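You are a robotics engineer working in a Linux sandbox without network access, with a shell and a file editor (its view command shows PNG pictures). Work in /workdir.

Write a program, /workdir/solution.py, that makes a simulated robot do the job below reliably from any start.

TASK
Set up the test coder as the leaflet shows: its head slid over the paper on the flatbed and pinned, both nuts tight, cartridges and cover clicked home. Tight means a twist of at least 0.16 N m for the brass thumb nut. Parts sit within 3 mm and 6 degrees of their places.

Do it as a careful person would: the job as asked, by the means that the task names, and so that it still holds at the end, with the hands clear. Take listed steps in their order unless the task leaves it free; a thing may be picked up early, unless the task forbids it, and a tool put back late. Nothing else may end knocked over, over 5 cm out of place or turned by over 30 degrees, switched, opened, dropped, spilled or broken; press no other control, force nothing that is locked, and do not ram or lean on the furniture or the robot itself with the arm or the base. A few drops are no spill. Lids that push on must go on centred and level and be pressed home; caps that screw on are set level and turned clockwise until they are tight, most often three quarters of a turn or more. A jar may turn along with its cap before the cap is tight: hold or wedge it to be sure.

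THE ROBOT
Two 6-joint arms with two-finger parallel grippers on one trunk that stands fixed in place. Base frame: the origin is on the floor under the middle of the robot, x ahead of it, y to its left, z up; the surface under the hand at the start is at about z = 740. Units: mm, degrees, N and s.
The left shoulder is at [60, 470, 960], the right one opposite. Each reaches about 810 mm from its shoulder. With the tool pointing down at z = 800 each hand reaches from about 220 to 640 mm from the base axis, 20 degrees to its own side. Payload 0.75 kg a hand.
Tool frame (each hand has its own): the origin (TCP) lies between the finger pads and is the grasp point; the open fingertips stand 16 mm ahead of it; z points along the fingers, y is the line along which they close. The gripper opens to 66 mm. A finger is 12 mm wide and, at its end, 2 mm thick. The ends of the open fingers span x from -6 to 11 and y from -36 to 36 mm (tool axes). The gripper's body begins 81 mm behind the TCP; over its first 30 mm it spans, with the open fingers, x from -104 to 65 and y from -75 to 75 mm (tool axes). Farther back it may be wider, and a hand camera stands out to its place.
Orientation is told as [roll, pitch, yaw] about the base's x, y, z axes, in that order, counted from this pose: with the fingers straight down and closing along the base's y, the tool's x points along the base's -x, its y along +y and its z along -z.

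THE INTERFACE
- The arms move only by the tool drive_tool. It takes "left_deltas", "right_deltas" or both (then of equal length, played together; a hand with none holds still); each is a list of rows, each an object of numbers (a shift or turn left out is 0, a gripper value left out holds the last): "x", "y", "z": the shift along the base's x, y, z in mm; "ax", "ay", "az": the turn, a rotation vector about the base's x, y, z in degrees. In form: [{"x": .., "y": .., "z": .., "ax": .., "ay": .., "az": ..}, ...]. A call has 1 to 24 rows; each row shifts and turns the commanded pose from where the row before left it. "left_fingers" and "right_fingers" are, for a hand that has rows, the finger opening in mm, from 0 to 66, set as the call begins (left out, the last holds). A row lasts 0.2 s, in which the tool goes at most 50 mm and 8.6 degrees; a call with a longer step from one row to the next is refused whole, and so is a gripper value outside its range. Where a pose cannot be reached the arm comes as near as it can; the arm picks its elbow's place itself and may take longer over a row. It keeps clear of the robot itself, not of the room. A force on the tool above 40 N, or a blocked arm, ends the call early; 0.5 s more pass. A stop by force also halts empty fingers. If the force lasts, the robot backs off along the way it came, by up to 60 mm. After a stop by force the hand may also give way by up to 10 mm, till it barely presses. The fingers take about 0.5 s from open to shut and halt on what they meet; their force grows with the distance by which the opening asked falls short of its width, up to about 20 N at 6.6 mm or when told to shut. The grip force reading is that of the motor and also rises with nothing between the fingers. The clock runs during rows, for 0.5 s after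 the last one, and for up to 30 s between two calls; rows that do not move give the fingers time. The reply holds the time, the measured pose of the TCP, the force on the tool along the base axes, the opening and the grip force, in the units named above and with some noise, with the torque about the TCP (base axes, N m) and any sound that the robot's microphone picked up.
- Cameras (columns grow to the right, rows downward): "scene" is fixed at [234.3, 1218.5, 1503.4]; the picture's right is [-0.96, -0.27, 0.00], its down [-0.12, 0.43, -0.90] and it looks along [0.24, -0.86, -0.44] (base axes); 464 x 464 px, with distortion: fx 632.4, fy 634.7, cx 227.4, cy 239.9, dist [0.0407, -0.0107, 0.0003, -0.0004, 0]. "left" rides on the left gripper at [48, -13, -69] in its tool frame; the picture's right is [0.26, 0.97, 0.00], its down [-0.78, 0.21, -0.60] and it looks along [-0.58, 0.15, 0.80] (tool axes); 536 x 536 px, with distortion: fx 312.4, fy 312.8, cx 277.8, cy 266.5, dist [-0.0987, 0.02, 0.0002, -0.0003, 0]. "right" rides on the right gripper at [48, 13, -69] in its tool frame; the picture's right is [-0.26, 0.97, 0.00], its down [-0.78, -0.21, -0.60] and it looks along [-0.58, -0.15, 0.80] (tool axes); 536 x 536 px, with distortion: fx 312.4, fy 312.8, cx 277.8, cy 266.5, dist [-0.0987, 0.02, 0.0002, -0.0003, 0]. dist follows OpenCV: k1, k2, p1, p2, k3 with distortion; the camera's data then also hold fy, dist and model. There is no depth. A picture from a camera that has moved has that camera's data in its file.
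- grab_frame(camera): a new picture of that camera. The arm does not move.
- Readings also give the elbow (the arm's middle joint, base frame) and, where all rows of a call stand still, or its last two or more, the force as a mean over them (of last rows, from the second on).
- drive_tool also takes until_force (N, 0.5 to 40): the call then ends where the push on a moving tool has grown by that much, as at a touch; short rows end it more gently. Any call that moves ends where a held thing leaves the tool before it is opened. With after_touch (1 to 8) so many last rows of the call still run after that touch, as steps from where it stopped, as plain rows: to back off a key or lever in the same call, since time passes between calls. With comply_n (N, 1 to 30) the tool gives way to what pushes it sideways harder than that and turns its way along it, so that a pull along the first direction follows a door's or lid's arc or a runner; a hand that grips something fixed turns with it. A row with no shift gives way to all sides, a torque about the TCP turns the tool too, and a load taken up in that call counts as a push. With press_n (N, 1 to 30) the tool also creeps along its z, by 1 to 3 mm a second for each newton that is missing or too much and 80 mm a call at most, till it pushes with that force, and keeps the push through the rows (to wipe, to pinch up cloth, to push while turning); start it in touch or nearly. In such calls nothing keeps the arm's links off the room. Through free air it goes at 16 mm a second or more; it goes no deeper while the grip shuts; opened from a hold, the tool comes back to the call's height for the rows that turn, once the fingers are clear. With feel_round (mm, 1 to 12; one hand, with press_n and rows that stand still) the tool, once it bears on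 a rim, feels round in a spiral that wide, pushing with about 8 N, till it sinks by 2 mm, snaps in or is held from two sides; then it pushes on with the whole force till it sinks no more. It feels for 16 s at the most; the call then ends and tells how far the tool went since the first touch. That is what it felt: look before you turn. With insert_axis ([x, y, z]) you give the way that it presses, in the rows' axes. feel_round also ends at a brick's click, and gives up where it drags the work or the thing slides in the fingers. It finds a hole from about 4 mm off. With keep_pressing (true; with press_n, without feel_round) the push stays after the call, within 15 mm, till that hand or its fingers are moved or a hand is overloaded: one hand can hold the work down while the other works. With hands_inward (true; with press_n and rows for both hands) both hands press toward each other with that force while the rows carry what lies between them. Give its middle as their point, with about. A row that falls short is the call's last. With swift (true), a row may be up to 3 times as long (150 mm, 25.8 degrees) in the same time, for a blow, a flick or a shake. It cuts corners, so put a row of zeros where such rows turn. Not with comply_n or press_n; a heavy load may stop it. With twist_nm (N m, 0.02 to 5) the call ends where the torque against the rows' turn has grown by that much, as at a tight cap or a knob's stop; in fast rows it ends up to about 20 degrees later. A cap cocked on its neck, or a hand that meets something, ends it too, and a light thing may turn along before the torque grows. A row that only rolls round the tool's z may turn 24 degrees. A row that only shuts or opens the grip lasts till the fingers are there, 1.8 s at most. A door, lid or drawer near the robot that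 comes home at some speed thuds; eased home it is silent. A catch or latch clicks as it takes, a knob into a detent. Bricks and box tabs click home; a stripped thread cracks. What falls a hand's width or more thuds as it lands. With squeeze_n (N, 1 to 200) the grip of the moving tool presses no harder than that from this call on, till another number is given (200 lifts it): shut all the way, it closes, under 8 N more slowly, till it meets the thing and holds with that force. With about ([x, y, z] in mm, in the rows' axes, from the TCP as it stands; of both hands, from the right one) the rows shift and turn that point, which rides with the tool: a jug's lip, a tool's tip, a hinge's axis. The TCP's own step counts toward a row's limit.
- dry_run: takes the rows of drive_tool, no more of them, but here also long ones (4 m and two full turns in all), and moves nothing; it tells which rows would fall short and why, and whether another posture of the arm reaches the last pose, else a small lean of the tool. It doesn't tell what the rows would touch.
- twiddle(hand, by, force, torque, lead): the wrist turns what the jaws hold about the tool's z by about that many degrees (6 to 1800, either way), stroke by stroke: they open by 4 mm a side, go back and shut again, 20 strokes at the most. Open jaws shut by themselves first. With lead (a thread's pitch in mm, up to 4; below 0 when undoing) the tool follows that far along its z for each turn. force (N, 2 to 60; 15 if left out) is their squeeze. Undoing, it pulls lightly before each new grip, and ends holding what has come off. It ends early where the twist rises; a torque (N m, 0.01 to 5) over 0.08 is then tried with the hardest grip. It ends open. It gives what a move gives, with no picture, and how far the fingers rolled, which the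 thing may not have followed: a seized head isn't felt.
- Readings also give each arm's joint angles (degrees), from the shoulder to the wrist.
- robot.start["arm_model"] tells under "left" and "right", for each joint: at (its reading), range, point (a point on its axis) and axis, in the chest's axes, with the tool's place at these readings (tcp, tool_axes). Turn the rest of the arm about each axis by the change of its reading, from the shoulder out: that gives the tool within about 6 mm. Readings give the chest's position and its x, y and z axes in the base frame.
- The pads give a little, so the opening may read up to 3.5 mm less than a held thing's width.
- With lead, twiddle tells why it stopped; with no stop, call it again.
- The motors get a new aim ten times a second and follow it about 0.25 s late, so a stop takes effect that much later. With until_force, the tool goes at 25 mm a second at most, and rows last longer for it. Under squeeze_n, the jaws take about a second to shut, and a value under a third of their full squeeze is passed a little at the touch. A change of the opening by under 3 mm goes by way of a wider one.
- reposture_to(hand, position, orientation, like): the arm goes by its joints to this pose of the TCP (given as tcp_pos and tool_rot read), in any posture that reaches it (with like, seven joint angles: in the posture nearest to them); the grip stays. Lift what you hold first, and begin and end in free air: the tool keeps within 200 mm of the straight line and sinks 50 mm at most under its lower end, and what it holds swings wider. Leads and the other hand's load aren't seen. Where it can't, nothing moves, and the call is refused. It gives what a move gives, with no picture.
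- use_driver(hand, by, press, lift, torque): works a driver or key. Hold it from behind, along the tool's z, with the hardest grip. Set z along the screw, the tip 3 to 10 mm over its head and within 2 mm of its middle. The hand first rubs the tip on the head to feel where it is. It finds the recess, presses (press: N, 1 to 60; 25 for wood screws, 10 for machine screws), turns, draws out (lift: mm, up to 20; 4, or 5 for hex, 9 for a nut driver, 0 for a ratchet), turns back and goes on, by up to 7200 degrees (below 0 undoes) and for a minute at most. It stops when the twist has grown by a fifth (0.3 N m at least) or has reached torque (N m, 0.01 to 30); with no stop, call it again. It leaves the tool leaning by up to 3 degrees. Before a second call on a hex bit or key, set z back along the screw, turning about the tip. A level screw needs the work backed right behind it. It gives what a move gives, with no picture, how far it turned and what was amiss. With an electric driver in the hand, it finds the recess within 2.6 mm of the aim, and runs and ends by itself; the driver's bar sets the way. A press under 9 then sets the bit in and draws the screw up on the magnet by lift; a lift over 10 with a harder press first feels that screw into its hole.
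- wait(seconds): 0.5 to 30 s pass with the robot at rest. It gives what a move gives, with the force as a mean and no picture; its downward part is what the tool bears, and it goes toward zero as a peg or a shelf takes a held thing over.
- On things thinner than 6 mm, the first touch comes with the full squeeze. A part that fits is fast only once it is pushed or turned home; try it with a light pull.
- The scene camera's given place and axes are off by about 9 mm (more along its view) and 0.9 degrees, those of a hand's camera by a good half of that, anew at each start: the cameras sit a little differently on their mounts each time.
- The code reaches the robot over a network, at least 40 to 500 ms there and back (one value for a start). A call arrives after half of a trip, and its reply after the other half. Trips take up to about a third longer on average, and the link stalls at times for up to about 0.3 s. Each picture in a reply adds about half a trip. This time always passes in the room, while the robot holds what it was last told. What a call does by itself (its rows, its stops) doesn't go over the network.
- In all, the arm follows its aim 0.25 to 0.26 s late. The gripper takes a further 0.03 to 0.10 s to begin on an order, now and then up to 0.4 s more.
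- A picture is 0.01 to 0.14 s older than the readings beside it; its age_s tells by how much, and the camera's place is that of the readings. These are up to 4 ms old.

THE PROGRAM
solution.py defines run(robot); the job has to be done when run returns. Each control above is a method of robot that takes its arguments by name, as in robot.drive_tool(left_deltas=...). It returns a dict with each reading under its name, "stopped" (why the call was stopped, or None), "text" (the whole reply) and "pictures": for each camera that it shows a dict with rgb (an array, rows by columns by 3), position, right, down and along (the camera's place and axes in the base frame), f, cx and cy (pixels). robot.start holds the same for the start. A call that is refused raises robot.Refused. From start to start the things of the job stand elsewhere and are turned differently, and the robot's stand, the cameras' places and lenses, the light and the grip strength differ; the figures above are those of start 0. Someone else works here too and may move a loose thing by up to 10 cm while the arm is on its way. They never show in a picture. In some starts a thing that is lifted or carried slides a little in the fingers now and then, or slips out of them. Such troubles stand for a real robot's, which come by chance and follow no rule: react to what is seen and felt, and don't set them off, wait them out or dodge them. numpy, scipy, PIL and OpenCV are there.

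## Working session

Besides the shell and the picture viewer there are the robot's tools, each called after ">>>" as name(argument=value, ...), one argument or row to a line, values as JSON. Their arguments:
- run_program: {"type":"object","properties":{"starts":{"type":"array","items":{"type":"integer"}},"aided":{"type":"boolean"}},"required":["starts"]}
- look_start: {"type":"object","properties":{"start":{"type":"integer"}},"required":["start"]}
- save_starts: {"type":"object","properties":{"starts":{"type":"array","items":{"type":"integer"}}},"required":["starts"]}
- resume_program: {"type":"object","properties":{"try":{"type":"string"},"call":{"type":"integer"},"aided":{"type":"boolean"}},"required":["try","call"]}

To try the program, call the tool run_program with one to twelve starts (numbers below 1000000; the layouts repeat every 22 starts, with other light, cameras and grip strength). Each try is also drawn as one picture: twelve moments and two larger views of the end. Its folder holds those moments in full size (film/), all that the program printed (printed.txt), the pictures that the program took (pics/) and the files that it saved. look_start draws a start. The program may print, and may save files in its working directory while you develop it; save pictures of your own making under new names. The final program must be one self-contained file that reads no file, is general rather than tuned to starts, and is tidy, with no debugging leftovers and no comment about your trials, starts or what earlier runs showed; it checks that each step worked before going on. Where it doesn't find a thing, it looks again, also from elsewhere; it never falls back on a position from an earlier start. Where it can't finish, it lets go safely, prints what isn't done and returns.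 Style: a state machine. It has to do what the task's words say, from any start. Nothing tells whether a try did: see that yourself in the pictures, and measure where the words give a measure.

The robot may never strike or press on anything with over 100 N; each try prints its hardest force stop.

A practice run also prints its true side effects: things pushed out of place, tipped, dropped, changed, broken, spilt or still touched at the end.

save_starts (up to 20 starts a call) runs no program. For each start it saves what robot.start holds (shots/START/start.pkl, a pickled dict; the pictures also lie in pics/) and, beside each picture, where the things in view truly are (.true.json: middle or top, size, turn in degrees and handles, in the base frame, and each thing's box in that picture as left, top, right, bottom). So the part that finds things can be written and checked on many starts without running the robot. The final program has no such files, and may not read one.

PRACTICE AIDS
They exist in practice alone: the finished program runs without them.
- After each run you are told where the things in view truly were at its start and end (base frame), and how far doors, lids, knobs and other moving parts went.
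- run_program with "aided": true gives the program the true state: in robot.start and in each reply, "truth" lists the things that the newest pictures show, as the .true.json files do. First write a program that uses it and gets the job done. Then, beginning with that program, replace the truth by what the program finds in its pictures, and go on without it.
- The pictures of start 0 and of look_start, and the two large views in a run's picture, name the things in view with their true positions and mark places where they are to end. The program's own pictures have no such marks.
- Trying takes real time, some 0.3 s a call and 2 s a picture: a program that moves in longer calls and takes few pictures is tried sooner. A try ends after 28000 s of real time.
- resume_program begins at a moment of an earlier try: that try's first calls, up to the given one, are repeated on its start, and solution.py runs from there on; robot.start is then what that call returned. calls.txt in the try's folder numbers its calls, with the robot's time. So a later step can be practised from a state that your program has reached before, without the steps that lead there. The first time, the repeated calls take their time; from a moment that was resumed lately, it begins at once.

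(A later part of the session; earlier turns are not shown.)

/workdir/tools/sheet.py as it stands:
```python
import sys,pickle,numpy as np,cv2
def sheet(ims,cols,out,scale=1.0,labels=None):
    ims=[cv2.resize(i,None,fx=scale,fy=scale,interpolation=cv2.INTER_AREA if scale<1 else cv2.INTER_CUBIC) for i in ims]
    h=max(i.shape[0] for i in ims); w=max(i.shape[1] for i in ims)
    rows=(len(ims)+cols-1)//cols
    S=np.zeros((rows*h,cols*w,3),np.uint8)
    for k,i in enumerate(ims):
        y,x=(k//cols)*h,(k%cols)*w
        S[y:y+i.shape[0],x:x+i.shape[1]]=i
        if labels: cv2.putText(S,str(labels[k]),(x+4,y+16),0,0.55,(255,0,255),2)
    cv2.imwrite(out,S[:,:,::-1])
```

```bash
cd /workdir; grep -hE "sees (roller|black)" runs/046_*/say.txt | cut -c1-60 | awk '{printf "%s | ", $0; if (NR%3==0) print ""}' | sed 's/   */ /g'; echo; sed -n 1,175p src/p9_find.py
```

```text
[267] sees roller 0.76 0.78 141 [ 1.3 -1.2 -0.2 -0. -0. | [284] sees roller 0.77 0.80 100 [-0.5 -5.4 -0. 0. -0. | [322] sees roller 0.75 0.76 151 [ 1.7 0.4 -0.2 0. -0. | 
[417] sees black cartridge 0.80 0.83 213 [ 0.1 -0. -0.3 | [434] sees black cartridge 0.87 0.90 78 [ 1.1 0.9 -0.2 | [282] sees roller 0.81 0.82 156 [ 1.2 -0.1 -0.1 -0. -0. | 
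[301] sees roller 0.80 0.82 108 [-0. 0.8 -0.1 0. 0. | [340] sees roller 0.69 0.71 158 [-1.1 -1.1 -0.2 -0. 0. | [408] sees black cartridge 0.76 0.86 136 [-0.1 -0.2 0.1 | 
[430] sees black cartridge 0.82 0.84 134 [-3.5 -1.5 -0. | [272] sees roller 0.82 0.83 136 [ 1. -0. 0.2 -0. -0. | [288] sees roller 0.63 0.81 94 [-0.1 -4.5 -0. 0. -0. | 
[328] sees roller 0.74 0.75 149 [-1.2 1.2 -0.1 -0. -0. | [406] sees black cartridge 0.78 0.93 132 [-0. 0.2 0. | [426] sees black cartridge 0.46 0.47 115 [ 1.1 0.7 -0. | 
[447] sees black cartridge 0.82 0.85 163 [ 0.4 0.3 -0.4 | [277] sees roller 0.77 0.78 160 [ 1.2 -0.1 -0.2 0. -0. | [294] sees roller 0.78 0.80 99 [-0.8 -3.2 -0.1 -0. 0. | 
[333] sees roller 0.71 0.72 156 [ 0.6 -0.5 -0.2 0. -0. | [409] sees black cartridge 0.77 0.88 194 [ 0.2 -0.1 -0.2 | [425] sees black cartridge 0.89 0.93 130 [-0.8 0.1 -0.1 | 
[271] sees roller 0.80 0.82 139 [ 1.1 0.5 -0.2 0. 0. | [288] sees roller 0.79 0.81 114 [ 0.1 -0.6 -0.1 -0.1 0. | [324] sees roller 0.75 0.77 147 [ 0.7 -2.2 -0.3 -0. 0. | 
[390] sees black cartridge 0.82 0.91 136 [-1.2 -0.4 -0. | [407] sees black cartridge 0.84 0.86 106 [ 1.2 0.4 -0.1 | [280] sees roller 0.82 0.83 158 [ 1. -0.6 -0.2 0. -0. | 
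[297] sees roller 0.25 0.26 109 [ 1.2 -2. 0. 0. -0. | [317] sees roller 0.76 0.79 94 [ 5.1 3.1 0. -0. 0.1 | [357] sees roller 0.46 0.47 155 [ 2.7 -1.5 -0. 0. -0. | 
[399] sees roller 0.16 0.18 31 [-0.2 -1.2 0. -0. 0. | [430] sees roller 0.23 0.25 37 [ 2.9 -0.1 0. 0. 0. | [277] sees roller 0.82 0.84 141 [ 1.1 -2.7 0. -0. 0. | 
[293] sees roller 0.80 0.83 99 [-2.1 -0.2 -0.1 -0. 0. | [329] sees roller 0.81 0.83 143 [ 0.7 -0.8 -0.1 -0. 0. | [433] sees black cartridge 0.80 0.85 95 [-0.5 -0.2 -0.2 | 
[448] sees black cartridge 0.90 0.94 78 [ 0.4 1.7 -0. | [282] sees roller 0.79 0.81 144 [ 1. -0.3 0. -0. -0. | [298] sees roller 0.79 0.83 95 [-2.4 -2.6 -0.1 -0. 0. | 
[334] sees roller 0.75 0.77 112 [-0.1 2.6 -0.1 -0. 0. | [370] sees roller 0.73 0.74 156 [-0.8 -0.6 -0.2 0. 0. | [429] sees black cartridge 0.83 0.84 180 [-0.8 0.1 0.2 | 
[446] sees black cartridge 0.83 0.85 147 [ 7.7 0.9 0. | [448] sees black cartridge 0.79 0.81 153 [-0.1 0.1 -0.2 | 
from p8_plan import *  # local
# ---------------------------------------------------------------------------------------------
# Finding loose parts: colour tells where to look, and the edges tell what lies there.
# ---------------------------------------------------------------------------------------------

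# For each colour, as seen against the table's: the hue, how far it may stray, the least strength.
HUES = {"green": (158, 32, 0.2), "red": (-5, 22, 0.3), "orange": (47, 18, 0.28), "yellow": (86, 24, 0.22),
        "blue": (243, 25, 0.36)}
CELL, CLIPPED = 5.0, 276.0
SURE_LIKENESS, FAIR_LIKENESS, FAINT_LIKENESS = 0.76, 0.62, 0.52  # the last for the pin, whose shank mirrors the table
RESTING, TUMBLED = (8, 8, 0.5, 0.4, 0.4, 15), (8, 8, 8, 12, 12, 12)


def ramp(x):
    return np.clip(x + 0.5, 0, 1)


def colour_match(view, pixels, colour):
    """How much the pixels look like this colour, from 0 to 1."""
    levels = view.sample(view.tones, pixels[None])[0]
    tones = np.log(levels) - view.table_tone
    a, b = tones[:, 0] - tones[:, 1], tones[:, 1] - tones[:, 2]
    if colour == "table in glare":
        is_clipped = (levels[:, :2] > CLIPPED) & (levels[:, 2:] < CLIPPED)
        a, b = np.where(is_clipped.T, np.maximum((a, b), 0), (a, b))
    if colour == "dark":
        unlike_table = np.maximum(ramp((-0.05 - b) / 0.05), ramp((-0.6 - tones.mean(1)) / 0.2))
        return unlike_table * ramp((0.33 - np.hypot(a, b)) / 0.1)
    if colour == "black":
        return ramp((-0.5 - tones.mean(1)) / 0.6) * ramp((0.33 - np.hypot(a, b)) / 0.1)
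    if colour in ("table", "table in glare"):
        return ramp((0.06 - np.hypot(a, b)) / 0.03) * ramp((tones.mean(1) + 0.5) / 0.1)
    hue, stray, least = HUES[colour]
    off = np.abs((np.arctan2(b, a) / RAD - hue + 180) % 360 - 180)
    return ramp((np.hypot(a, b) - least) / 0.12) * ramp((stray - off) / 8)


def seen_points(view, X, solids):
    """The indices and pixels of those points that the view shows."""
    pixels = view.project(X)
    index = np.flatnonzero(view.shows(pixels))
    index = index[~hidden(view.eye, X[index], solids)]
    return index, pixels[index]


def table_tone(views, X, solids):
    """The colour that the views mostly show at the points X."""
    pixels = [(view, seen_points(view, X, solids)[1]) for view in views]
    return np.log(np.median(np.vstack([view.sample(view.tones, p[None])[0] for view, p in pixels if len(p)]), 0))


def colour_map(views, colour, solids, X):
    """How much of the colour the views show at the points X, and how well these are seen."""
    count, total = np.zeros(len(X)), np.zeros(len(X))
    for view in views:
        index, pixels = seen_points(view, X, solids)
        if len(index):
            weight = (300 / np.linalg.norm(X[index] - view.eye, axis=1)) ** 2
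            count[index] += weight
            total[index] += weight * colour_match(view, pixels, colour)
    return total / np.maximum(count, 1e-6), count


def table_extent(views, scene, area):
    """The spans in x and y of the table's top, within the area."""
    xs, ys = (np.arange(low, high, CELL) for low, high in area)
    bare, _ = colour_map(views, "table in glare", scene.coder().solids + scene.solids(), grid(xs, ys, [1]))
    bare = cv2.morphologyEx((bare > 0.5).astype(np.uint8).reshape(len(xs), -1), cv2.MORPH_OPEN, np.ones((5, 5)))
    _, labels, stats, _ = cv2.connectedComponentsWithStats(bare)
    large = np.flatnonzero(stats[1:, cv2.CC_STAT_AREA] > 0.3 * stats[1:, cv2.CC_STAT_AREA].max(initial=1)) + 1
    rows, columns = np.nonzero(np.isin(labels, large))
    return np.array([np.percentile(xs[rows], (0.2, 99.8)), np.percentile(ys[columns], (0.2, 99.8))]) if len(rows) else area


def colour_spots(views, colour, solids, area, heights, size):
    """The places in the area, at these heights over the ground, where most views show a spot of the colour."""
    xs, ys = (np.arange(low, high, CELL) for low, high in area)
    cells = grid(xs, ys, [0])
    on_coder = grow(((ground(cells) > 0) | on_rack(cells)).reshape(len(xs), -1), 1)
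    found, spots = [], []
    for height in heights:
        X = cells + np.outer(ground(cells) + height, EZ)
        amount, count = (each.reshape(on_coder.shape) for each in colour_map(views, colour, solids, X))
        seen = 1.0 * (count > 0) * (~on_coder if colour == "dark" else 1)
        inner, outer = (cv2.GaussianBlur(amount ** 2 * seen, (0, 0), s) / (cv2.GaussianBlur(seen, (0, 0), s) + 0.1)
                        for s in (size / CELL, 3 * size / CELL))
        peaks = (inner - 0.7 * outer) * seen
        tops = np.flatnonzero((peaks == cv2.dilate(peaks, np.ones((7, 7)))) & (peaks > 0.03))
        found += [(peaks.flat[k], X[k]) for k in tops]
    for _, X in sorted(found, key=lambda spot: -spot[0]):
        if all(np.linalg.norm((X - other)[:2]) > 11 for other in spots):
            spots.append(X)
    return spots


def views_of(views, place, solids, most=4):
    """The nearest views that show this place."""
    X = place + np.array([(0, 0, 0), (12, 0, 4), (-12, 0, 4), (0, 12, 4), (0, -12, 4)])
    merits = [len(seen_points(view, X, solids)[0]) ** 2 / np.linalg.norm(view.eye - place) for view in views]
    return [views[k] for k in np.argsort(merits)[::-1][:most] if merits[k] > 0]


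def in_the_way(views, place, radius, solids):
    """Those of the solids that may hide something round the place from one of the views."""
    if not solids:
        return []
    X = np.vstack([np.linspace(place, view.eye, int(np.linalg.norm(place - view.eye) / 15) + 2) for view in views])
    planes, starts = stacked(solids)
    gaps = np.maximum.reduceat(planes[:, :3] @ X.T + planes[:, 3:], starts).min(1)
    return [solid for solid, gap in zip(solids, gaps) if gap < radius + 8]


def cover_of(views, points, colour, solids):
    """How much of these points has the colour, in each view that shows enough of them."""
    seen = [(view, seen_points(view, points, solids)[1]) for view in views]
    return [np.minimum(1, 1.3 * colour_match(view, pixels, colour)).mean()
            for view, pixels in seen if len(pixels) > 0.4 * len(points)]


def likeness(views, kind, fit, solids):
    """How much the views look as if the fitted part were there, from 0 to 1."""
    coloured = max(cover_of(views, apply(fit.pose, kind.insides[0]), kind.colour, solids), default=0)
    bare = np.mean([np.mean(cover_of(views, apply(fit.pose, points), "table", solids) or 0) for points in kind.insides])
    return fit.share * min(1, 0.5 + coloured / 0.6) * (1 - 0.5 * bare) * fit.expected / (fit.expected + 3)


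def fit_part(views, kind, T, solids, reaches=(6, 4, 3, 2), spread=RESTING):
    fit = fit_shape(views, kind.shape, T, spread, reaches, pose(apply(T, kind.middle)), solids)
    fit.likeness = likeness(views, kind, fit, solids)
    return fit


def skin_gaps(kind, T, solids):
    """How far points on a part's skin would lie from the solids and the table."""
    skin = apply(T, kind.skin)
    return np.minimum(clearance(skin, solids), skin[:, 2])


def right_way_round(views, kind, fit, solids):
    """The fit, or that of the part's double if the views bear that out better."""
    def merit(each):
        whites = []
        for view in views if kind.lettering is not None else ():
            _, pixels = seen_points(view, apply(each.pose, kind.lettering), solids + kind.shape.at(each.pose).solids)
            whites += list(np.log(view.sample(view.tones, pixels[None])[0].min(1))) if len(pixels) else []
        buried = (skin_gaps(kind, each.pose, solids) < -3).sum()
        return each.evidence + 4 * each.pose[2, 2] - 3 * buried + 100 * np.mean(whites or 0)

    if kind.double is None or kind.lettering is not None and fit.pose[2, 2] > 0.9:
        return fit
    double, sight = fit.pose @ kind.double, apply(fit.pose, kind.middle) - views[0].eye
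    drop = apply(fit.pose, kind.points)[:, 2].min() - apply(double, kind.points)[:, 2].min()
    return max(fit, fit_part(views, kind, shifted(double, sight * drop / min(sight[2], -1)), solids), key=merit)


def fit_seated(views, seat, place, solids):
    """The fit of a part that is in its seat or stuck on its way in, and how much too high it stands."""
    kind, frame = seat.kind, pose(apply(place, seat.kind.middle))
    fits = [fit_shape(views, kind.shape, raised(place, h), (0.7, 0.7, 3, 2, 2, 1), (5, 3, 2), raised(frame, h), solids)
            for h in np.arange(0, seat.lead + 4, 4)]
    fit = likeliest(fits)
    fit = fit if fit.evidence > fits[0].evidence + 0.1 * fits[0].expected else fits[0]
    return fit, (apply(fit.pose, kind.points) - apply(place, kind.points))[:, 2].max()


def best_guesses(view, kind, poses, solids, count=1, blur=1.3):
    """The poses, each shifted sideways to where it meets the most edges in the view; best first."""
    scale = np.linalg.norm(poses[0][:3, 3] - view.eye) / view.focal[0]
    reach, guesses = 0.5 * kind.radius + 2, []
    moves = grid(*[np.arange(-reach, reach, 1.4 * blur * scale)] * 2, [0], [0], [0], [0])
    for T in poses:
        trace = Trace(view, kind.shape.at(T), solids)
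        if (trace.weight > 0.2).sum() > 8:
            for move, merit in zip(*best_moves(trace, np.eye(4), moves, count, int(1.5 * reach / scale), blur)):
                guesses.append((merit / np.sqrt(trace.weight.sum()), shifted(T, move[:3])))
```

```bash
cd /workdir; cat tools/t_target.py; sed -n 4,60p dev/data.py | cut -c1-220; sed -n '/^\[294\]/,/^\[300\]/p;/^\[353\]/,/^\[358\]/p' runs/046_start2094/say.txt | cut -c1-130 | grep -v STATE
```

```text
# overlays of the fitted target in the close looks: run:call ...
import sys; sys.path.insert(0,'/workdir/dev')
from data import *
K={k.name:k for k in STOCK}; ims=[]
for a in sys.argv[1:]:
    run,c=a.split(':'); log,notes,vs=load(run); v=[v for v in vs if v['call']==int(c)][0]; w=mkview(log,v); k=K[v['target'][0]]; T=v['target'][1]
    im=crop(w,apply(T,k.middle),k.radius+8,330,k.shape.at(T)); cv2.putText(im,a[-12:],(3,14),0,.5,(255,255,0)); ims.append(im)
sheet(ims,4,'/workdir/view/a.png')
from sheet import sheet
np.set_printoptions(precision=1,suppress=True,linewidth=200)
def rundir(r): return r if r.startswith('/') else '/workdir/runs/'+r
def load(run):
    d=rundir(run); log,notes,vs=pickle.load(open(d+'/log.pkl','rb')); views=[]
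    files={c:sorted(glob.glob(f'{d}/pics/*_{c}.png'),key=lambda f:int(os.path.basename(f).split('_')[0])) for c in('left','right')}
    for name,k,r,t in log:
        for c,p in r.get('pictures',{}).items():
            if c in files: p['file']=files[c].pop(0) if files[c] else None
    return log,notes,vs
def mkview(log,v):
    p=dict(log[v['call']][2]['pictures'][v['hand']]); p['rgb']=cv2.imread(p['file'])[:,:,::-1]
    w=View(p); w.__dict__.update({k:x for k,x in v.items()}); w.blind=grow(w.seen_from(v['mount']).outline_mask(finger_solids(v['opening'])),4); return w
def truths(log):
    T=[]
    for name,k,r,t in log:
        for x in r.get('truth') or []:
            if not any(u['name']==x['name'] and np.linalg.norm(np.subtract(u['centre'],x['centre']))<3 for u in T): T.append(x)
    return T
def survey(run):
    log,notes,vs=load(run); views=[]; lf=None
    for hand,base,mount,cams,leaf in notes:
        lf=leaf
        for v,c in zip([v for v in vs if v['hand']==hand],cams): views.append(mkview(log,{**v,'pose':c,'mount':mount}))
    T=truths(log); H=[t for t in T if t['name']=='coder head'][0]['centre']; M=np.array([H[0]-74,H[1]-147,740.])
    sc=Scene(); sc.leaflet=lf
    return views,sc,[{**t,'p':np.array(t['centre'])-M} for t in T if t['name'] not in('coder head','leaflet')],M
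def show(im): return (255*(im/255.)**.75).astype(np.uint8)
def crop(view,X,mm=45,size=150,shape=None,others=(),col=(0,255,0)):
    c=view.project(np.asarray(X,float)); r=mm*view.focal[0]/((X-view.eye)@view.pose[:3,2]); s=size/(2*r)
    A=np.array([[-s,0,size/2+s*c[0]],[0,-s,size/2+s*c[1]]]); im=cv2.warpAffine(show(view.rgb),A,(size,size),flags=cv2.INTER_CUBIC)
    if shape is not None:
        t=Trace(view,shape,others)
        if len(t.index):
            g,tr=t.search(2)
            for p,a,b in zip(t.pixels@A[:,:2].T+A[:,2],g,tr): cv2.circle(im,tuple(np.round(p*16).astype(int)),12,col if b>0 and abs(a)<1.2 else (255,0,255),-1,cv2.LINE_AA,4)
    return im
SURVEYS=sorted(glob.glob('/workdir/runs/01[01]_*'))
NAMES={'paper guide':GUIDE,'hold-down roller':ROLLER,'lock pin':PIN,'photo eye':EYE,'brass thumb nut':NUT,'print cartridge':BLUE,'head cover':COVER}
def from_truth(t,views=None):
    k=NAMES.get(t['name']); c=t['p']
    if k is None: return None
    if k is ROLLER: return Part(k,ROLLER_IN_RACK)
    if k is BLUE and views:
        X=c+(0,0,30); cols=[v.sample(v.tones,v.project(X[None])[None])[0,0] for v in views if v.shows(v.project(X))]
        if cols:
            r,g,b=np.log(np.median(cols,0)); k=RED if r-g>.25 else BLUE if b-r>.25 else BLACK
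    return Part(k,on_table(c[0],c[1],t['yaw']+(-90 if k in(PIN,COVER) else 90))@k.stances[0])
def tone(views,sc,M):
    cells=grid(np.arange(280,700,15),np.arange(-560,560,15),[741])-M; sol=sc.coder().solids+sc.solids()
    for h in('left','right'):
        S=[v.sample(v.tones,seen_points(v,cells,sol)[1][None])[0] for v in views if v.hand==h and len(seen_points(v,cells,sol)[0])]
        for v in views:
            if v.hand==h: v.table_tone=np.log(np.median(np.vstack(S),0))
[294] FETCH roller left cost 11.8 5.7 direct width 22 lean 38 [-82.3 131.9  33.9] 
[297]    orient 0.77 210 [-0.1 -0.4  0.5  0.   0.   0. ]
[297]    sees roller 0.25 0.26 109 [ 1.2 -2.   0.   0.  -0.   3. ]
[297] TROUBLE the roller is not where it was
[301]    orient 0.77 975 [ 0.   0.2 -0.2 -0.   0.  -0. ]
[303]    orient 0.75 705 [-0.2  0.4 -0.2  0.   0.1 -0. ]
[305]    orient 0.80 589 [-0.1 -0.4  0.  -0.   0.  -0. ]
[307]    orient 0.83 934 [ 0.1  0.1 -0.1 -0.   0.  -0. ]
[309]    orient 0.92 598 [-0.   0.   0.1 -0.   0.  -0. ]
[311]    orient 0.86 912 [ 0.   0.1 -0.1  0.  -0.   0. ]
[314]    orient 0.86 866 [-0.1  0.1  0.2 -0.  -0.  -0. ]
[314]    on bed 21 ('0.69 0.69 426', array([-50.6, 194.4,  22.8,   0. ,   0. , 122.9]))
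[314] found late [('roller', array([-50.6, 194.4,  33.8]), np.float64(0.9999998135341297))]
[314] FETCH roller left cost 11.8 6.4 direct width 22 lean 45 [-50.6 194.4  33.8] 
[317]    orient 0.84 74 [ 0.5  0.3  0.4  0.   0.  -0.1]
[317]    sees roller 0.76 0.79 94 [ 5.1  3.1  0.  -0.   0.1 -0.3]
[321]   pick miss3 [ 1.3 -1.8  1.3] tight [-2.5  6.8  2.4]
[322]   pick miss4 [ 0.2  0.3 -0.4] [ 3.1 -7.9 -3.3]
[323]   body gap 30.0
[323]   shut 21.0 of 22
[324]    held  0.73 56 [-0.1  0.1 -0.6  0.   0.   0. ] foot [-0.   0.1 -0.1]
[326]    orient 0.88 80 [ 0.4  0.4  0.  -0.   0.   0. ]
[326] RAKE cost 5.4 q [  43.    64.    36.8  -21.4   32.3 -155.9] axle [-8.7  4.3 99.5]
[330]    orient 0.84 148 [-0.2  0.2 -0.   0.   0.   0. ]
[331]   RAKED 0 68.0 [-2.2  3.3 60.9] [ 13.7 -11.9  -2.7]
[332]   RAKED 0 15 [ 0.8 -1.5 21.9] [ 1.6 -1.2  1.6]
[333]   RAKED 0 0 [-1.7  1.9 -4.9] [-1.4  1.8  0.5]
[334]   RAKED 0 0 [-0.8  0.7 -2.7] [ 3.2 -2.4 -2.1]
[335]   RAKED 9.6 0 [-0.2  7.1  1. ] [ 12.8 -13.8  -5.1]
[336]   RAKED 24.0 0 [-0.3 23.   1.3] [ 12.2 -12.3  -4.7]
[337]   RAKED 40.0 0 [ 0.9 41.   2.8] [ 11.7 -10.4  -5.2]
[338]   RAKED 60.0 0 [-1.4 58.3 -0.8] [ 9.7 -8.4 -4.9]
[339]   RAKED 80.0 0 [-0.5 80.5 -0.5] [ 9.2 -9.1 -4.8]
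[341] REST cost 4.9 [-56.6 133.3  22.9   0.    0.  120. ] lean 45
[345]    orient 0.81 260 [-0.3 -0.4 -0.3  0.  -0.  -0. ]
[347]   set down [-0.8  0.4  0.3]
[351]    orient 0.82 253 [-0.   0.1  0.1  0.   0.   0. ]
[353]    orient 0.91 135 [ 0.1 -0.5 -0.  -0.1 -0.   0. ]
[353]    orient 0.91 135 [ 0.1 -0.5 -0.  -0.1 -0.   0. ]
[353] found [('black cartridge', array([205.9, 183.2,  29.9]), np.float64(0.9999995589247477))]
[353] found [('black cartridge', array([205.9, 183.2,  29.9]), np.float64(0.9999995589247477))]
[353] STRANDED None
[353] STRANDED None
[353] FETCH roller right cost 1.5 0.8 direct width 22 lean 8 [-57.4 133.6  33.9] 
[353] FETCH roller right cost 1.5 0.8 direct width 22 lean 8 [-57.4 133.6  33.9] 
[357]    orient 0.84 84 [0.  0.1 0.1 0.  0.  0. ]
[357]    orient 0.84 84 [0.  0.1 0.1 0.  0.  0. ]
[357]    sees roller 0.46 0.47 155 [ 2.7 -1.5 -0.   0.  -0.   0.5]
[357]    sees roller 0.46 0.47 155 [ 2.7 -1.5 -0.   0.  -0.   0.5]
[357] TROUBLE the roller is not where it was
[357] TROUBLE the roller is not where it was
[363]    orient 0.78 967 [ 0.   0.1  0.  -0.   0.  -0. ]
[363]    orient 0.78 967 [ 0.   0.1  0.  -0.   0.  -0. ]
[365]    orient 0.75 717 [-0.1  0.2 -0.2  0.   0.   0. ]
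[365]    orient 0.75 717 [-0.1  0.2 -0.2  0.   0.   0. ]
[367]    orient 0.77 909 [-0.  0. -0. -0.  0.  0.]
[367]    orient 0.77 909 [-0.  0. -0. -0.  0.  0.]
[369]    orient 0.82 921 [ 0.   0.1 -0.   0.  -0.   0. ]
[369]    orient 0.82 921 [ 0.   0.1 -0.   0.  -0.   0. ]
[371]    orient 0.83 922 [-0.1 -0.1 -0.  -0.   0.  -0. ]
[371]    orient 0.83 922 [-0.1 -0.1 -0.  -0.   0.  -0. ]
[373]    orient 0.92 600 [-0.1 -0.   0.1 -0.   0.  -0. ]
[373]    orient 0.92 600 [-0.1 -0.   0.1 -0.   0.  -0. ]
[376]    orient 0.88 1126 [ 0.  -0.1  0.1 -0.  -0.   0. ]
[376]    orient 0.88 1126 [ 0.  -0.1  0.1 -0.  -0.   0. ]
[378]    orient 0.83 1055 [ 0.2  0.  -0.   0.  -0.  -0. ]
[378]    orient 0.83 1055 [ 0.2  0.  -0.   0.  -0.  -0. ]
[380]    orient 0.83 1003 [-0.2  0.1  0.   0.   0.   0. ]
[380]    orient 0.83 1003 [-0.2  0.1  0.   0.   0.   0. ]
[380]    on bed 22 ('0.54 0.55 454', array([-60.9, 128.9,  22.9,  -0. ,  -0. , 120.7]))
[380]    on bed 22 ('0.54 0.55 454', array([-60.9, 128.9,  22.9,  -0. ,  -0. , 120.7]))
[380]    tumbled [29.4 98.6 31.9] None
[380]    tumbled [29.4 98.6 31.9] None
[380]    tumbled [79.4 68.6 31.9] ('0.48 0.50 95', array([102.7,  87.3,  24.6,  18.2,  38.8, -93.8]))
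[380]    tumbled [79.4 68.6 31.9] ('0.48 0.50 95', array([102.7,  87.3,  24.6,  18.2,  38.8, -93.8]))
[380]    tumbled [-40.6 143.6  31.9] None
[380]    tumbled [-40.6 143.6  31.9] None
[380]    tumbled [ 19.4 108.6  68.9] ('0.26 0.29 221', array([ 35.1, 119. ,  61.2,  -5.1,  15.9, -69.3]))
[380]    tumbled [ 19.4 108.6  68.9] ('0.26 0.29 221', array([ 35.1, 119. ,  61.2,  -5.1,  15.9, -69.3]))
[382]    orient 0.85 1055 [ 0.1  0.  -0.1  0.  -0.  -0. ]
[382]    orient 0.85 1055 [ 0.1  0.  -0.1  0.  -0.  -0. ]
[384]    orient 0.86 1270 [-0.  -0.   0.1  0.  -0.   0. ]
[384]    orient 0.86 1270 [-0.  -0.   0.1  0.  -0.   0. ]
[386]    orient 0.82 1044 [-0. -0.  0. -0.  0.  0.]
[386]    orient 0.82 1044 [-0. -0.  0. -0.  0.  0.]
[388]    orient 0.87 1153 [-0.2 -0.1  0.3  0.   0.   0. ]
[388]    orient 0.87 1153 [-0.2 -0.1  0.3  0.   0.   0. ]
[390]    orient 0.88 1227 [-0.1  0.   0.2 -0.  -0.   0. ]
[390]    orient 0.88 1227 [-0.1  0.   0.2 -0.  -0.   0. ]
[392]    orient 0.89 1146 [-0.2  0.1  0.2  0.   0.   0. ]
[392]    orient 0.89 1146 [-0.2  0.1  0.2  0.   0.   0. ]
[395]    orient failed 0.95 34
[395]    orient failed 0.95 34
[397]    orient failed 0.94 18
[397]    orient failed 0.94 18
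[397] found [('roller', array([108.6, 257.5,  11. ]), np.float64(0.9999999999974588))]
[397] found [('roller', array([108.6, 257.5,  11. ]), np.float64(0.9999999999974588))]
[397] FETCH roller left cost 26.0 4.0 rough width 22.0 lean 4 [108.6 257.5  11. ] [15.   4.  -2.   8.9  1.  38.5  0.1  0.3]
[397] FETCH roller left cost 26.0 4.0 rough width 22.0 lean 4 [108.6 257.5  11. ] [15.   4.  -2.   8.9  1.  38.5  0.1  0.3]
[399]    orient 0.74 310 [ 0.4  0.   0.1  0.  -0.  -0. ]
[399]    orient 0.74 310 [ 0.4  0.   0.1  0.  -0.  -0. ]
[399]    sees roller 0.16 0.18 31 [-0.2 -1.2  0.  -0.   0.   2.5]
[399]    sees roller 0.16 0.18 31 [-0.2 -1.2  0.  -0.   0.   2.5]
[399] TROUBLE the roller is not where it was
[399] TROUBLE the roller is not where it was
[403]    orient 0.81 806 [ 0.   0.2 -0.1  0.   0.   0. ]
[403]    orient 0.81 806 [ 0.   0.2 -0.1  0.   0.   0. ]
[405]    orient 0.81 760 [-0.1  0.  -0.  -0.   0.   0. ]
[405]    orient 0.81 760 [-0.1  0.  -0.  -0.   0.   0. ]
[407]    orient 0.76 147 [ 0.   0.1 -0.1  0.  -0.   0. ]
[407]    orient 0.76 147 [ 0.   0.1 -0.1  0.  -0.   0. ]
[409]    orient 0.81 272 [-0.1  0.1 -0.1  0.   0.  -0. ]
[409]    orient 0.81 272 [-0.1  0.1 -0.1  0.   0.  -0. ]
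[411]    orient 0.83 349 [ 0.1  0.   0.1 -0.  -0.   0. ]
[411]    orient 0.83 349 [ 0.1  0.   0.1 -0.  -0.   0. ]
[413]    orient 0.84 735 [ 0.  -0.1 -0.  -0.   0.  -0. ]
[413]    orient 0.84 735 [ 0.  -0.1 -0.  -0.   0.  -0. ]
[416]    orient 0.86 748 [-0.  -0.1  0.1 -0.  -0.  -0. ]
[416]    orient 0.86 748 [-0.  -0.1  0.1 -0.  -0.  -0. ]
[418]    orient 0.85 1013 [ 0.   0.2  0.1  0.   0.  -0. ]
[418]    orient 0.85 1013 [ 0.   0.2  0.1  0.   0.  -0. ]
[421]    orient 0.90 1038 [-0.   0.1  0.2  0.  -0.   0. ]
[421]    orient 0.90 1038 [-0.   0.1  0.2  0.  -0.   0. ]
[423]    orient 0.91 998 [-0.1  0.2  0.1  0.  -0.   0. ]
[423]    orient 0.91 998 [-0.1  0.2  0.1  0.  -0.   0. ]
[425]    orient 0.90 954 [-0.  0. -0.  0.  0. -0.]
[425]    orient 0.90 954 [-0.  0. -0.  0.  0. -0.]
[427]    orient 0.87 517 [ 0.2  0.  -0.   0.  -0.  -0. ]
[427]    orient 0.87 517 [ 0.2  0.  -0.   0.  -0.  -0. ]
[427] found [('roller', array([106.4, 266. ,  11. ]), np.float64(0.999999999931171))]
[427] found [('roller', array([106.4, 266. ,  11. ]), np.float64(0.999999999931171))]
[427] FETCH roller left cost 38.5 16.5 rough width 22.0 lean 8 [106.4 266.   11. ] [-1.8  6.6  3.6 10.6  3.2 38.3 -0.5 -0. ]
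[427] FETCH roller left cost 38.5 16.5 rough width 22.0 lean 8 [106.4 266.   11. ] [-1.8  6.6  3.6 10.6  3.2 38.3 -0.5 -0. ]
[430]    orient 0.77 393 [-0.2 -0.1 -0.1  0.  -0.  -0. ]
[430]    orient 0.77 393 [-0.2 -0.1 -0.1  0.  -0.  -0. ]
[430]    sees roller 0.23 0.25 37 [ 2.9 -0.1  0.   0.   0.  -2.8]
[430]    sees roller 0.23 0.25 37 [ 2.9 -0.1  0.   0.   0.  -2.8]
[430] TROUBLE the roller is not where it was
[430] TROUBLE the roller is not where it was
[434]    orient 0.81 806 [ 0.1  0.1  0.  -0.  -0.   0. ]
[434]    orient 0.81 806 [ 0.1  0.1  0.  -0.  -0.   0. ]
[436]    orient 0.76 147 [-0.  0. -0.  0. -0. -0.]
[436]    orient 0.76 147 [-0.  0. -0.  0. -0. -0.]
[436] found [('roller', array([  8.8, 236.5,  11. ]), np.float64(0.9999999977230971))]
[436] found [('roller', array([  8.8, 236.5,  11. ]), np.float64(0.9999999977230971))]
[436] TROUBLE the roller cannot be taken where it seems to lie
[436] TROUBLE the roller cannot be taken where it seems to lie
```

```bash
cd /workdir; ls; ls src tools bak; wc -l src/* solution.py; diff -rq src bak/src_044
```

```text
bak
dev
pics
runs
shots
solution.py
src
start0
tools
view
bak:
final_031.py
final_039.py
final_044.py
src_026
src_027
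src_030
src_031
src_039
src_044

src:
p10_hand.py
p11_handling.py
p12_job.py
p1_geometry.py
p2_vision.py
p3_gripper.py
p4_things.py
p5_arm.py
p6_sight.py
p7_parts.py
p8_plan.py
p9_find.py

tools:
ba.py
ba2.py
build.py
cal1.py
cal2.py
cal3.py
cal4.py
cal5.py
cal6.py
ed.py
end_pics.py
fake.py
fing.py
fing2.py
last_pics.py
layouts.py
sheet.py
some_pics.py
t1.py
t_arm.py
t_arm2.py
t_arm3.py
t_bear.py
t_bed.py
t_block.py
t_calls.py
t_cams.py
t_cmd.py
t_col.py
t_crops.py
t_dense.py
t_dims.py
t_drag.py
t_drift.py
t_drift2.py
t_drop.py
t_exh.py
t_exh2.py
t_exh3.py
t_find.py
t_hand.py
t_hand2.py
t_hand3.py
t_hard.py
t_held.py
t_inhand.py
t_inhand2.py
t_inhand3.py
t_inhand4.py
t_joints.py
t_l4.py
t_leaf.py
t_look.py
t_parts.py
t_plan.py
t_play.py
t_rake.py
t_rake2.py
t_rake3.py
t_reach.py
t_rough.py
t_seated.py
t_seats.py
t_side.py
t_stand.py
t_survey.py
t_target.py
t_truth.py
t_tumble.py
tri.py
unused.py
v6.py
x_bare.py
x_blk.py
x_pin.py
x_pin2.py
x_px.py
x_sum.py
zoom.py
   311 src/p10_hand.py
   338 src/p11_handling.py
   403 src/p12_job.py
   211 src/p1_geometry.py
   201 src/p2_vision.py
    64 src/p3_gripper.py
    71 src/p4_things.py
   310 src/p5_arm.py
    89 src/p6_sight.py
   162 src/p7_parts.py
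   414 src/p8_plan.py
   301 src/p9_find.py
  2816 solution.py
  5691 total
Files src/p11_handling.py and bak/src_044/p11_handling.py differ
Files src/p12_job.py and bak/src_044/p12_job.py differ
Files src/p8_plan.py and bak/src_044/p8_plan.py differ
```

```bash
cd /workdir; grep -n "def misses" -A45 src/p10*; grep -n "def find_on_bed" -A60 src/p9*
```

```text
143:    def misses(self, view, part):
144-        """Tells whether the view shows that a part is not where it should be; if it is there, corrects its pose."""
145-        solids = in_the_way([view], part.middle, part.kind.radius, self.scene.coder().solids + self.screens(part))
146-        fit = fit_part([view], part.kind, part.pose, solids, (10, 6, 4, 3, 2))
147-        turned = fit if part.is_lodged else right_way_round([view], part.kind, fit, solids)
148-        fit = turned if turned.likeness > 0.5 else fit
149-        say('   sees', part.kind.name, '%.2f %.2f %.0f' % (fit.likeness, fit.share, fit.expected), difference(fit.pose, part.pose))  # dev
150-        view.target = (part.kind.name, fit.pose)  # dev
151-        is_cut_off = not view.shows(view.project(apply(part.pose, part.kind.insides[0]))).mean() > 0.5
152-        if fit.likeness > 0.5 or is_cut_off and fit.share > 0.62 and fit.expected > 25:
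153-            part.pose = fit.pose
154-            return False
155-        return not is_cut_off or fit.expected > 25
156-
157-    def load(self):
158-        return None if self.part is None else apply(self.part.pose, self.part.kind.skin)
159-
160-    def route(self, goal, opening):
161-        """The postures to swing through on a free way to the goal, or None."""
162-        obstacles, load = self.scene.obstacles(), self.load()
163-        ends = np.array([self.q, goal])
164-        end_rooms = np.minimum(obstacles.room(self, ends, opening, load), TRAVEL_ROOM)
165-        end_places = self.calibration.tool(ends)[:, :3, 3]
166-        height = TRAVEL_HEIGHT + (0 if self.part is None else self.part.kind.radius)
167-
168-        def is_free(a, b, widening):
169-            q = np.linspace(a, b, int(np.abs((b - a) * (1, 1, 1, 0.5, 0.5, 0.3)).max() / 2) + 2)
170-            places = self.calibration.tool(q)[:, :3, 3]
171-            off = np.linalg.norm(places[:, None] - end_places, axis=2)
172-            if (places[:, 2] < np.minimum(end_places[:, 2] - 10 + 3 * widening * off, height).min(1)).any():
173-                return False
174-            needed = np.minimum(end_rooms - 3 + widening * off, TRAVEL_ROOM).min(1)
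175-            return (obstacles.room(self, q, opening, load) > needed).all()
176-
177-        def stops(q, widening):
178-            lifted = [q - (0, lift, 0, 0, 0, 0) for lift in (5, 12, 24)]
179-            lifted += list(self.calibration.joints(np.array([raised(self.calibration.tool(q), up) for up in (30, 65, 110)])))
180-            drawn_in = [q + (0, -lift, bend, 0, 0, 0) for lift, bend in ((14, 16), (30, 32))] + [np.r_[q[0], PARKED[1:]]]
181-            return [q] + [p for p in lifted + drawn_in
182-                          if np.isfinite(p).all() and p[4] < JOINT_HIGH[4] and is_free(q, p, widening)]
183-
184-        def length(way):
185-            steps = np.abs(np.diff(way, axis=0))
186-            return steps.max(1).sum() + 0.1 * steps.sum()
187-
188-        for widening in (0.15, 0.05):
252:def find_on_bed(views, scene, kind, area):
253-    """Adds to the scene a dark part that rests on the flatbed, where only its edges give it away."""
254-    everything = scene.coder().solids + scene.solids()
255-    spots = grid(*(np.arange(low, high + 1, 0.7 * kind.radius) for low, high in area), [BED + 9])
256-    spots = spots[(ground(spots) > 0) & (clearance(spots, everything) > 5)] if kind.colour == "dark" else []
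257-    for stance in kind.stances[:2]:
258-        fits = []
259-        for spot in spots:
260-            near = views_of(views, spot, everything)
261-            fits += [fit_at_spot(near, kind, stance, spot, in_the_way(near, spot, 70, everything))] if len(near) > 1 else []
262-        fits = [fit for fit in filter(None, fits)
263-                if fit.expected > 80 and np.percentile(skin_gaps(kind, fit.pose, everything), 5) > -3]
264-        fit = max(fits, key=lambda fit: fit.likeness, default=None)
265-        say('   on bed', len(spots), fit and ('%.2f %.2f %.0f' % (fit.likeness, fit.share, fit.expected), to_vector(fit.pose)))  # dev
266-        if fit and fit.likeness > FAIR_LIKENESS:
267-            scene.parts.append(Part(kind, fit.pose))
268-            return
269-
270-
271-def find_tumbled(views, scene, kind, area):
272-    """Adds to the scene a part that has fallen onto the coder, or leans on something."""
273-    everything, fits = scene.coder().solids + scene.solids(), []
274-    known = sum(scene.standing(), scene.placed_head())
275-    views = [view.seen_from(view.pose) for view in views]
276-    for view in views:
277-        view.blind = view.blind | grow(view.outline_mask(known), 2)
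278-    for spot in colour_spots(views, "black" if kind.colour == "dark" else kind.colour, everything, area,
279-                             (9, 20, 32, 46), max(6, kind.radius / 5))[:4]:
280-        near = views_of(views, spot, everything)
281-        if len(near) > 1:
282-            fits.append(fit_tumbled(near, kind, spot, in_the_way(near, spot, 70, everything)))
283-            fit = fits[-1]; say('   tumbled', spot, fit and ('%.2f %.2f %.0f' % (fit.likeness, fit.share, fit.expected), to_vector(fit.pose)))  # dev
284-    fit = max(filter(None, fits), key=lambda fit: fit.likeness, default=None)
285-    if fit and fit.likeness > 0.6:
286-        scene.parts.append(Part(kind, rolled_level(fit.pose) if kind is ROLLER else fit.pose))
287-
288-
289-def rolled_level(T):
290-    """A roller's pose, turned about its axle so that the axis of its grip is level."""
291-    axle = T @ pose(ROLLER.middle)
292-    return axle @ spin(np.arctan2(T[2, 0], T[2, 2]) / RAD, EY) @ pose(-ROLLER.middle)
293-
294-
295-def find_lodged(views, scene, seat):
296-    """Adds to the scene a missing part that has fallen into its seat, or part of the way in."""
297-    if sum(part.kind is seat.kind for part in scene.parts) < STOCK[seat.kind] and scene.part_in(seat) is None:
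298-        fit, _ = fit_seated(views, seat, scene.place_of(seat), scene.coder().solids + scene.solids())
299-        if fit.share > 0.62 and fit.expected > 30:
300-            scene.parts.append(Part(seat.kind, fit.pose))
301-            scene.parts[-1].is_lodged = True
```

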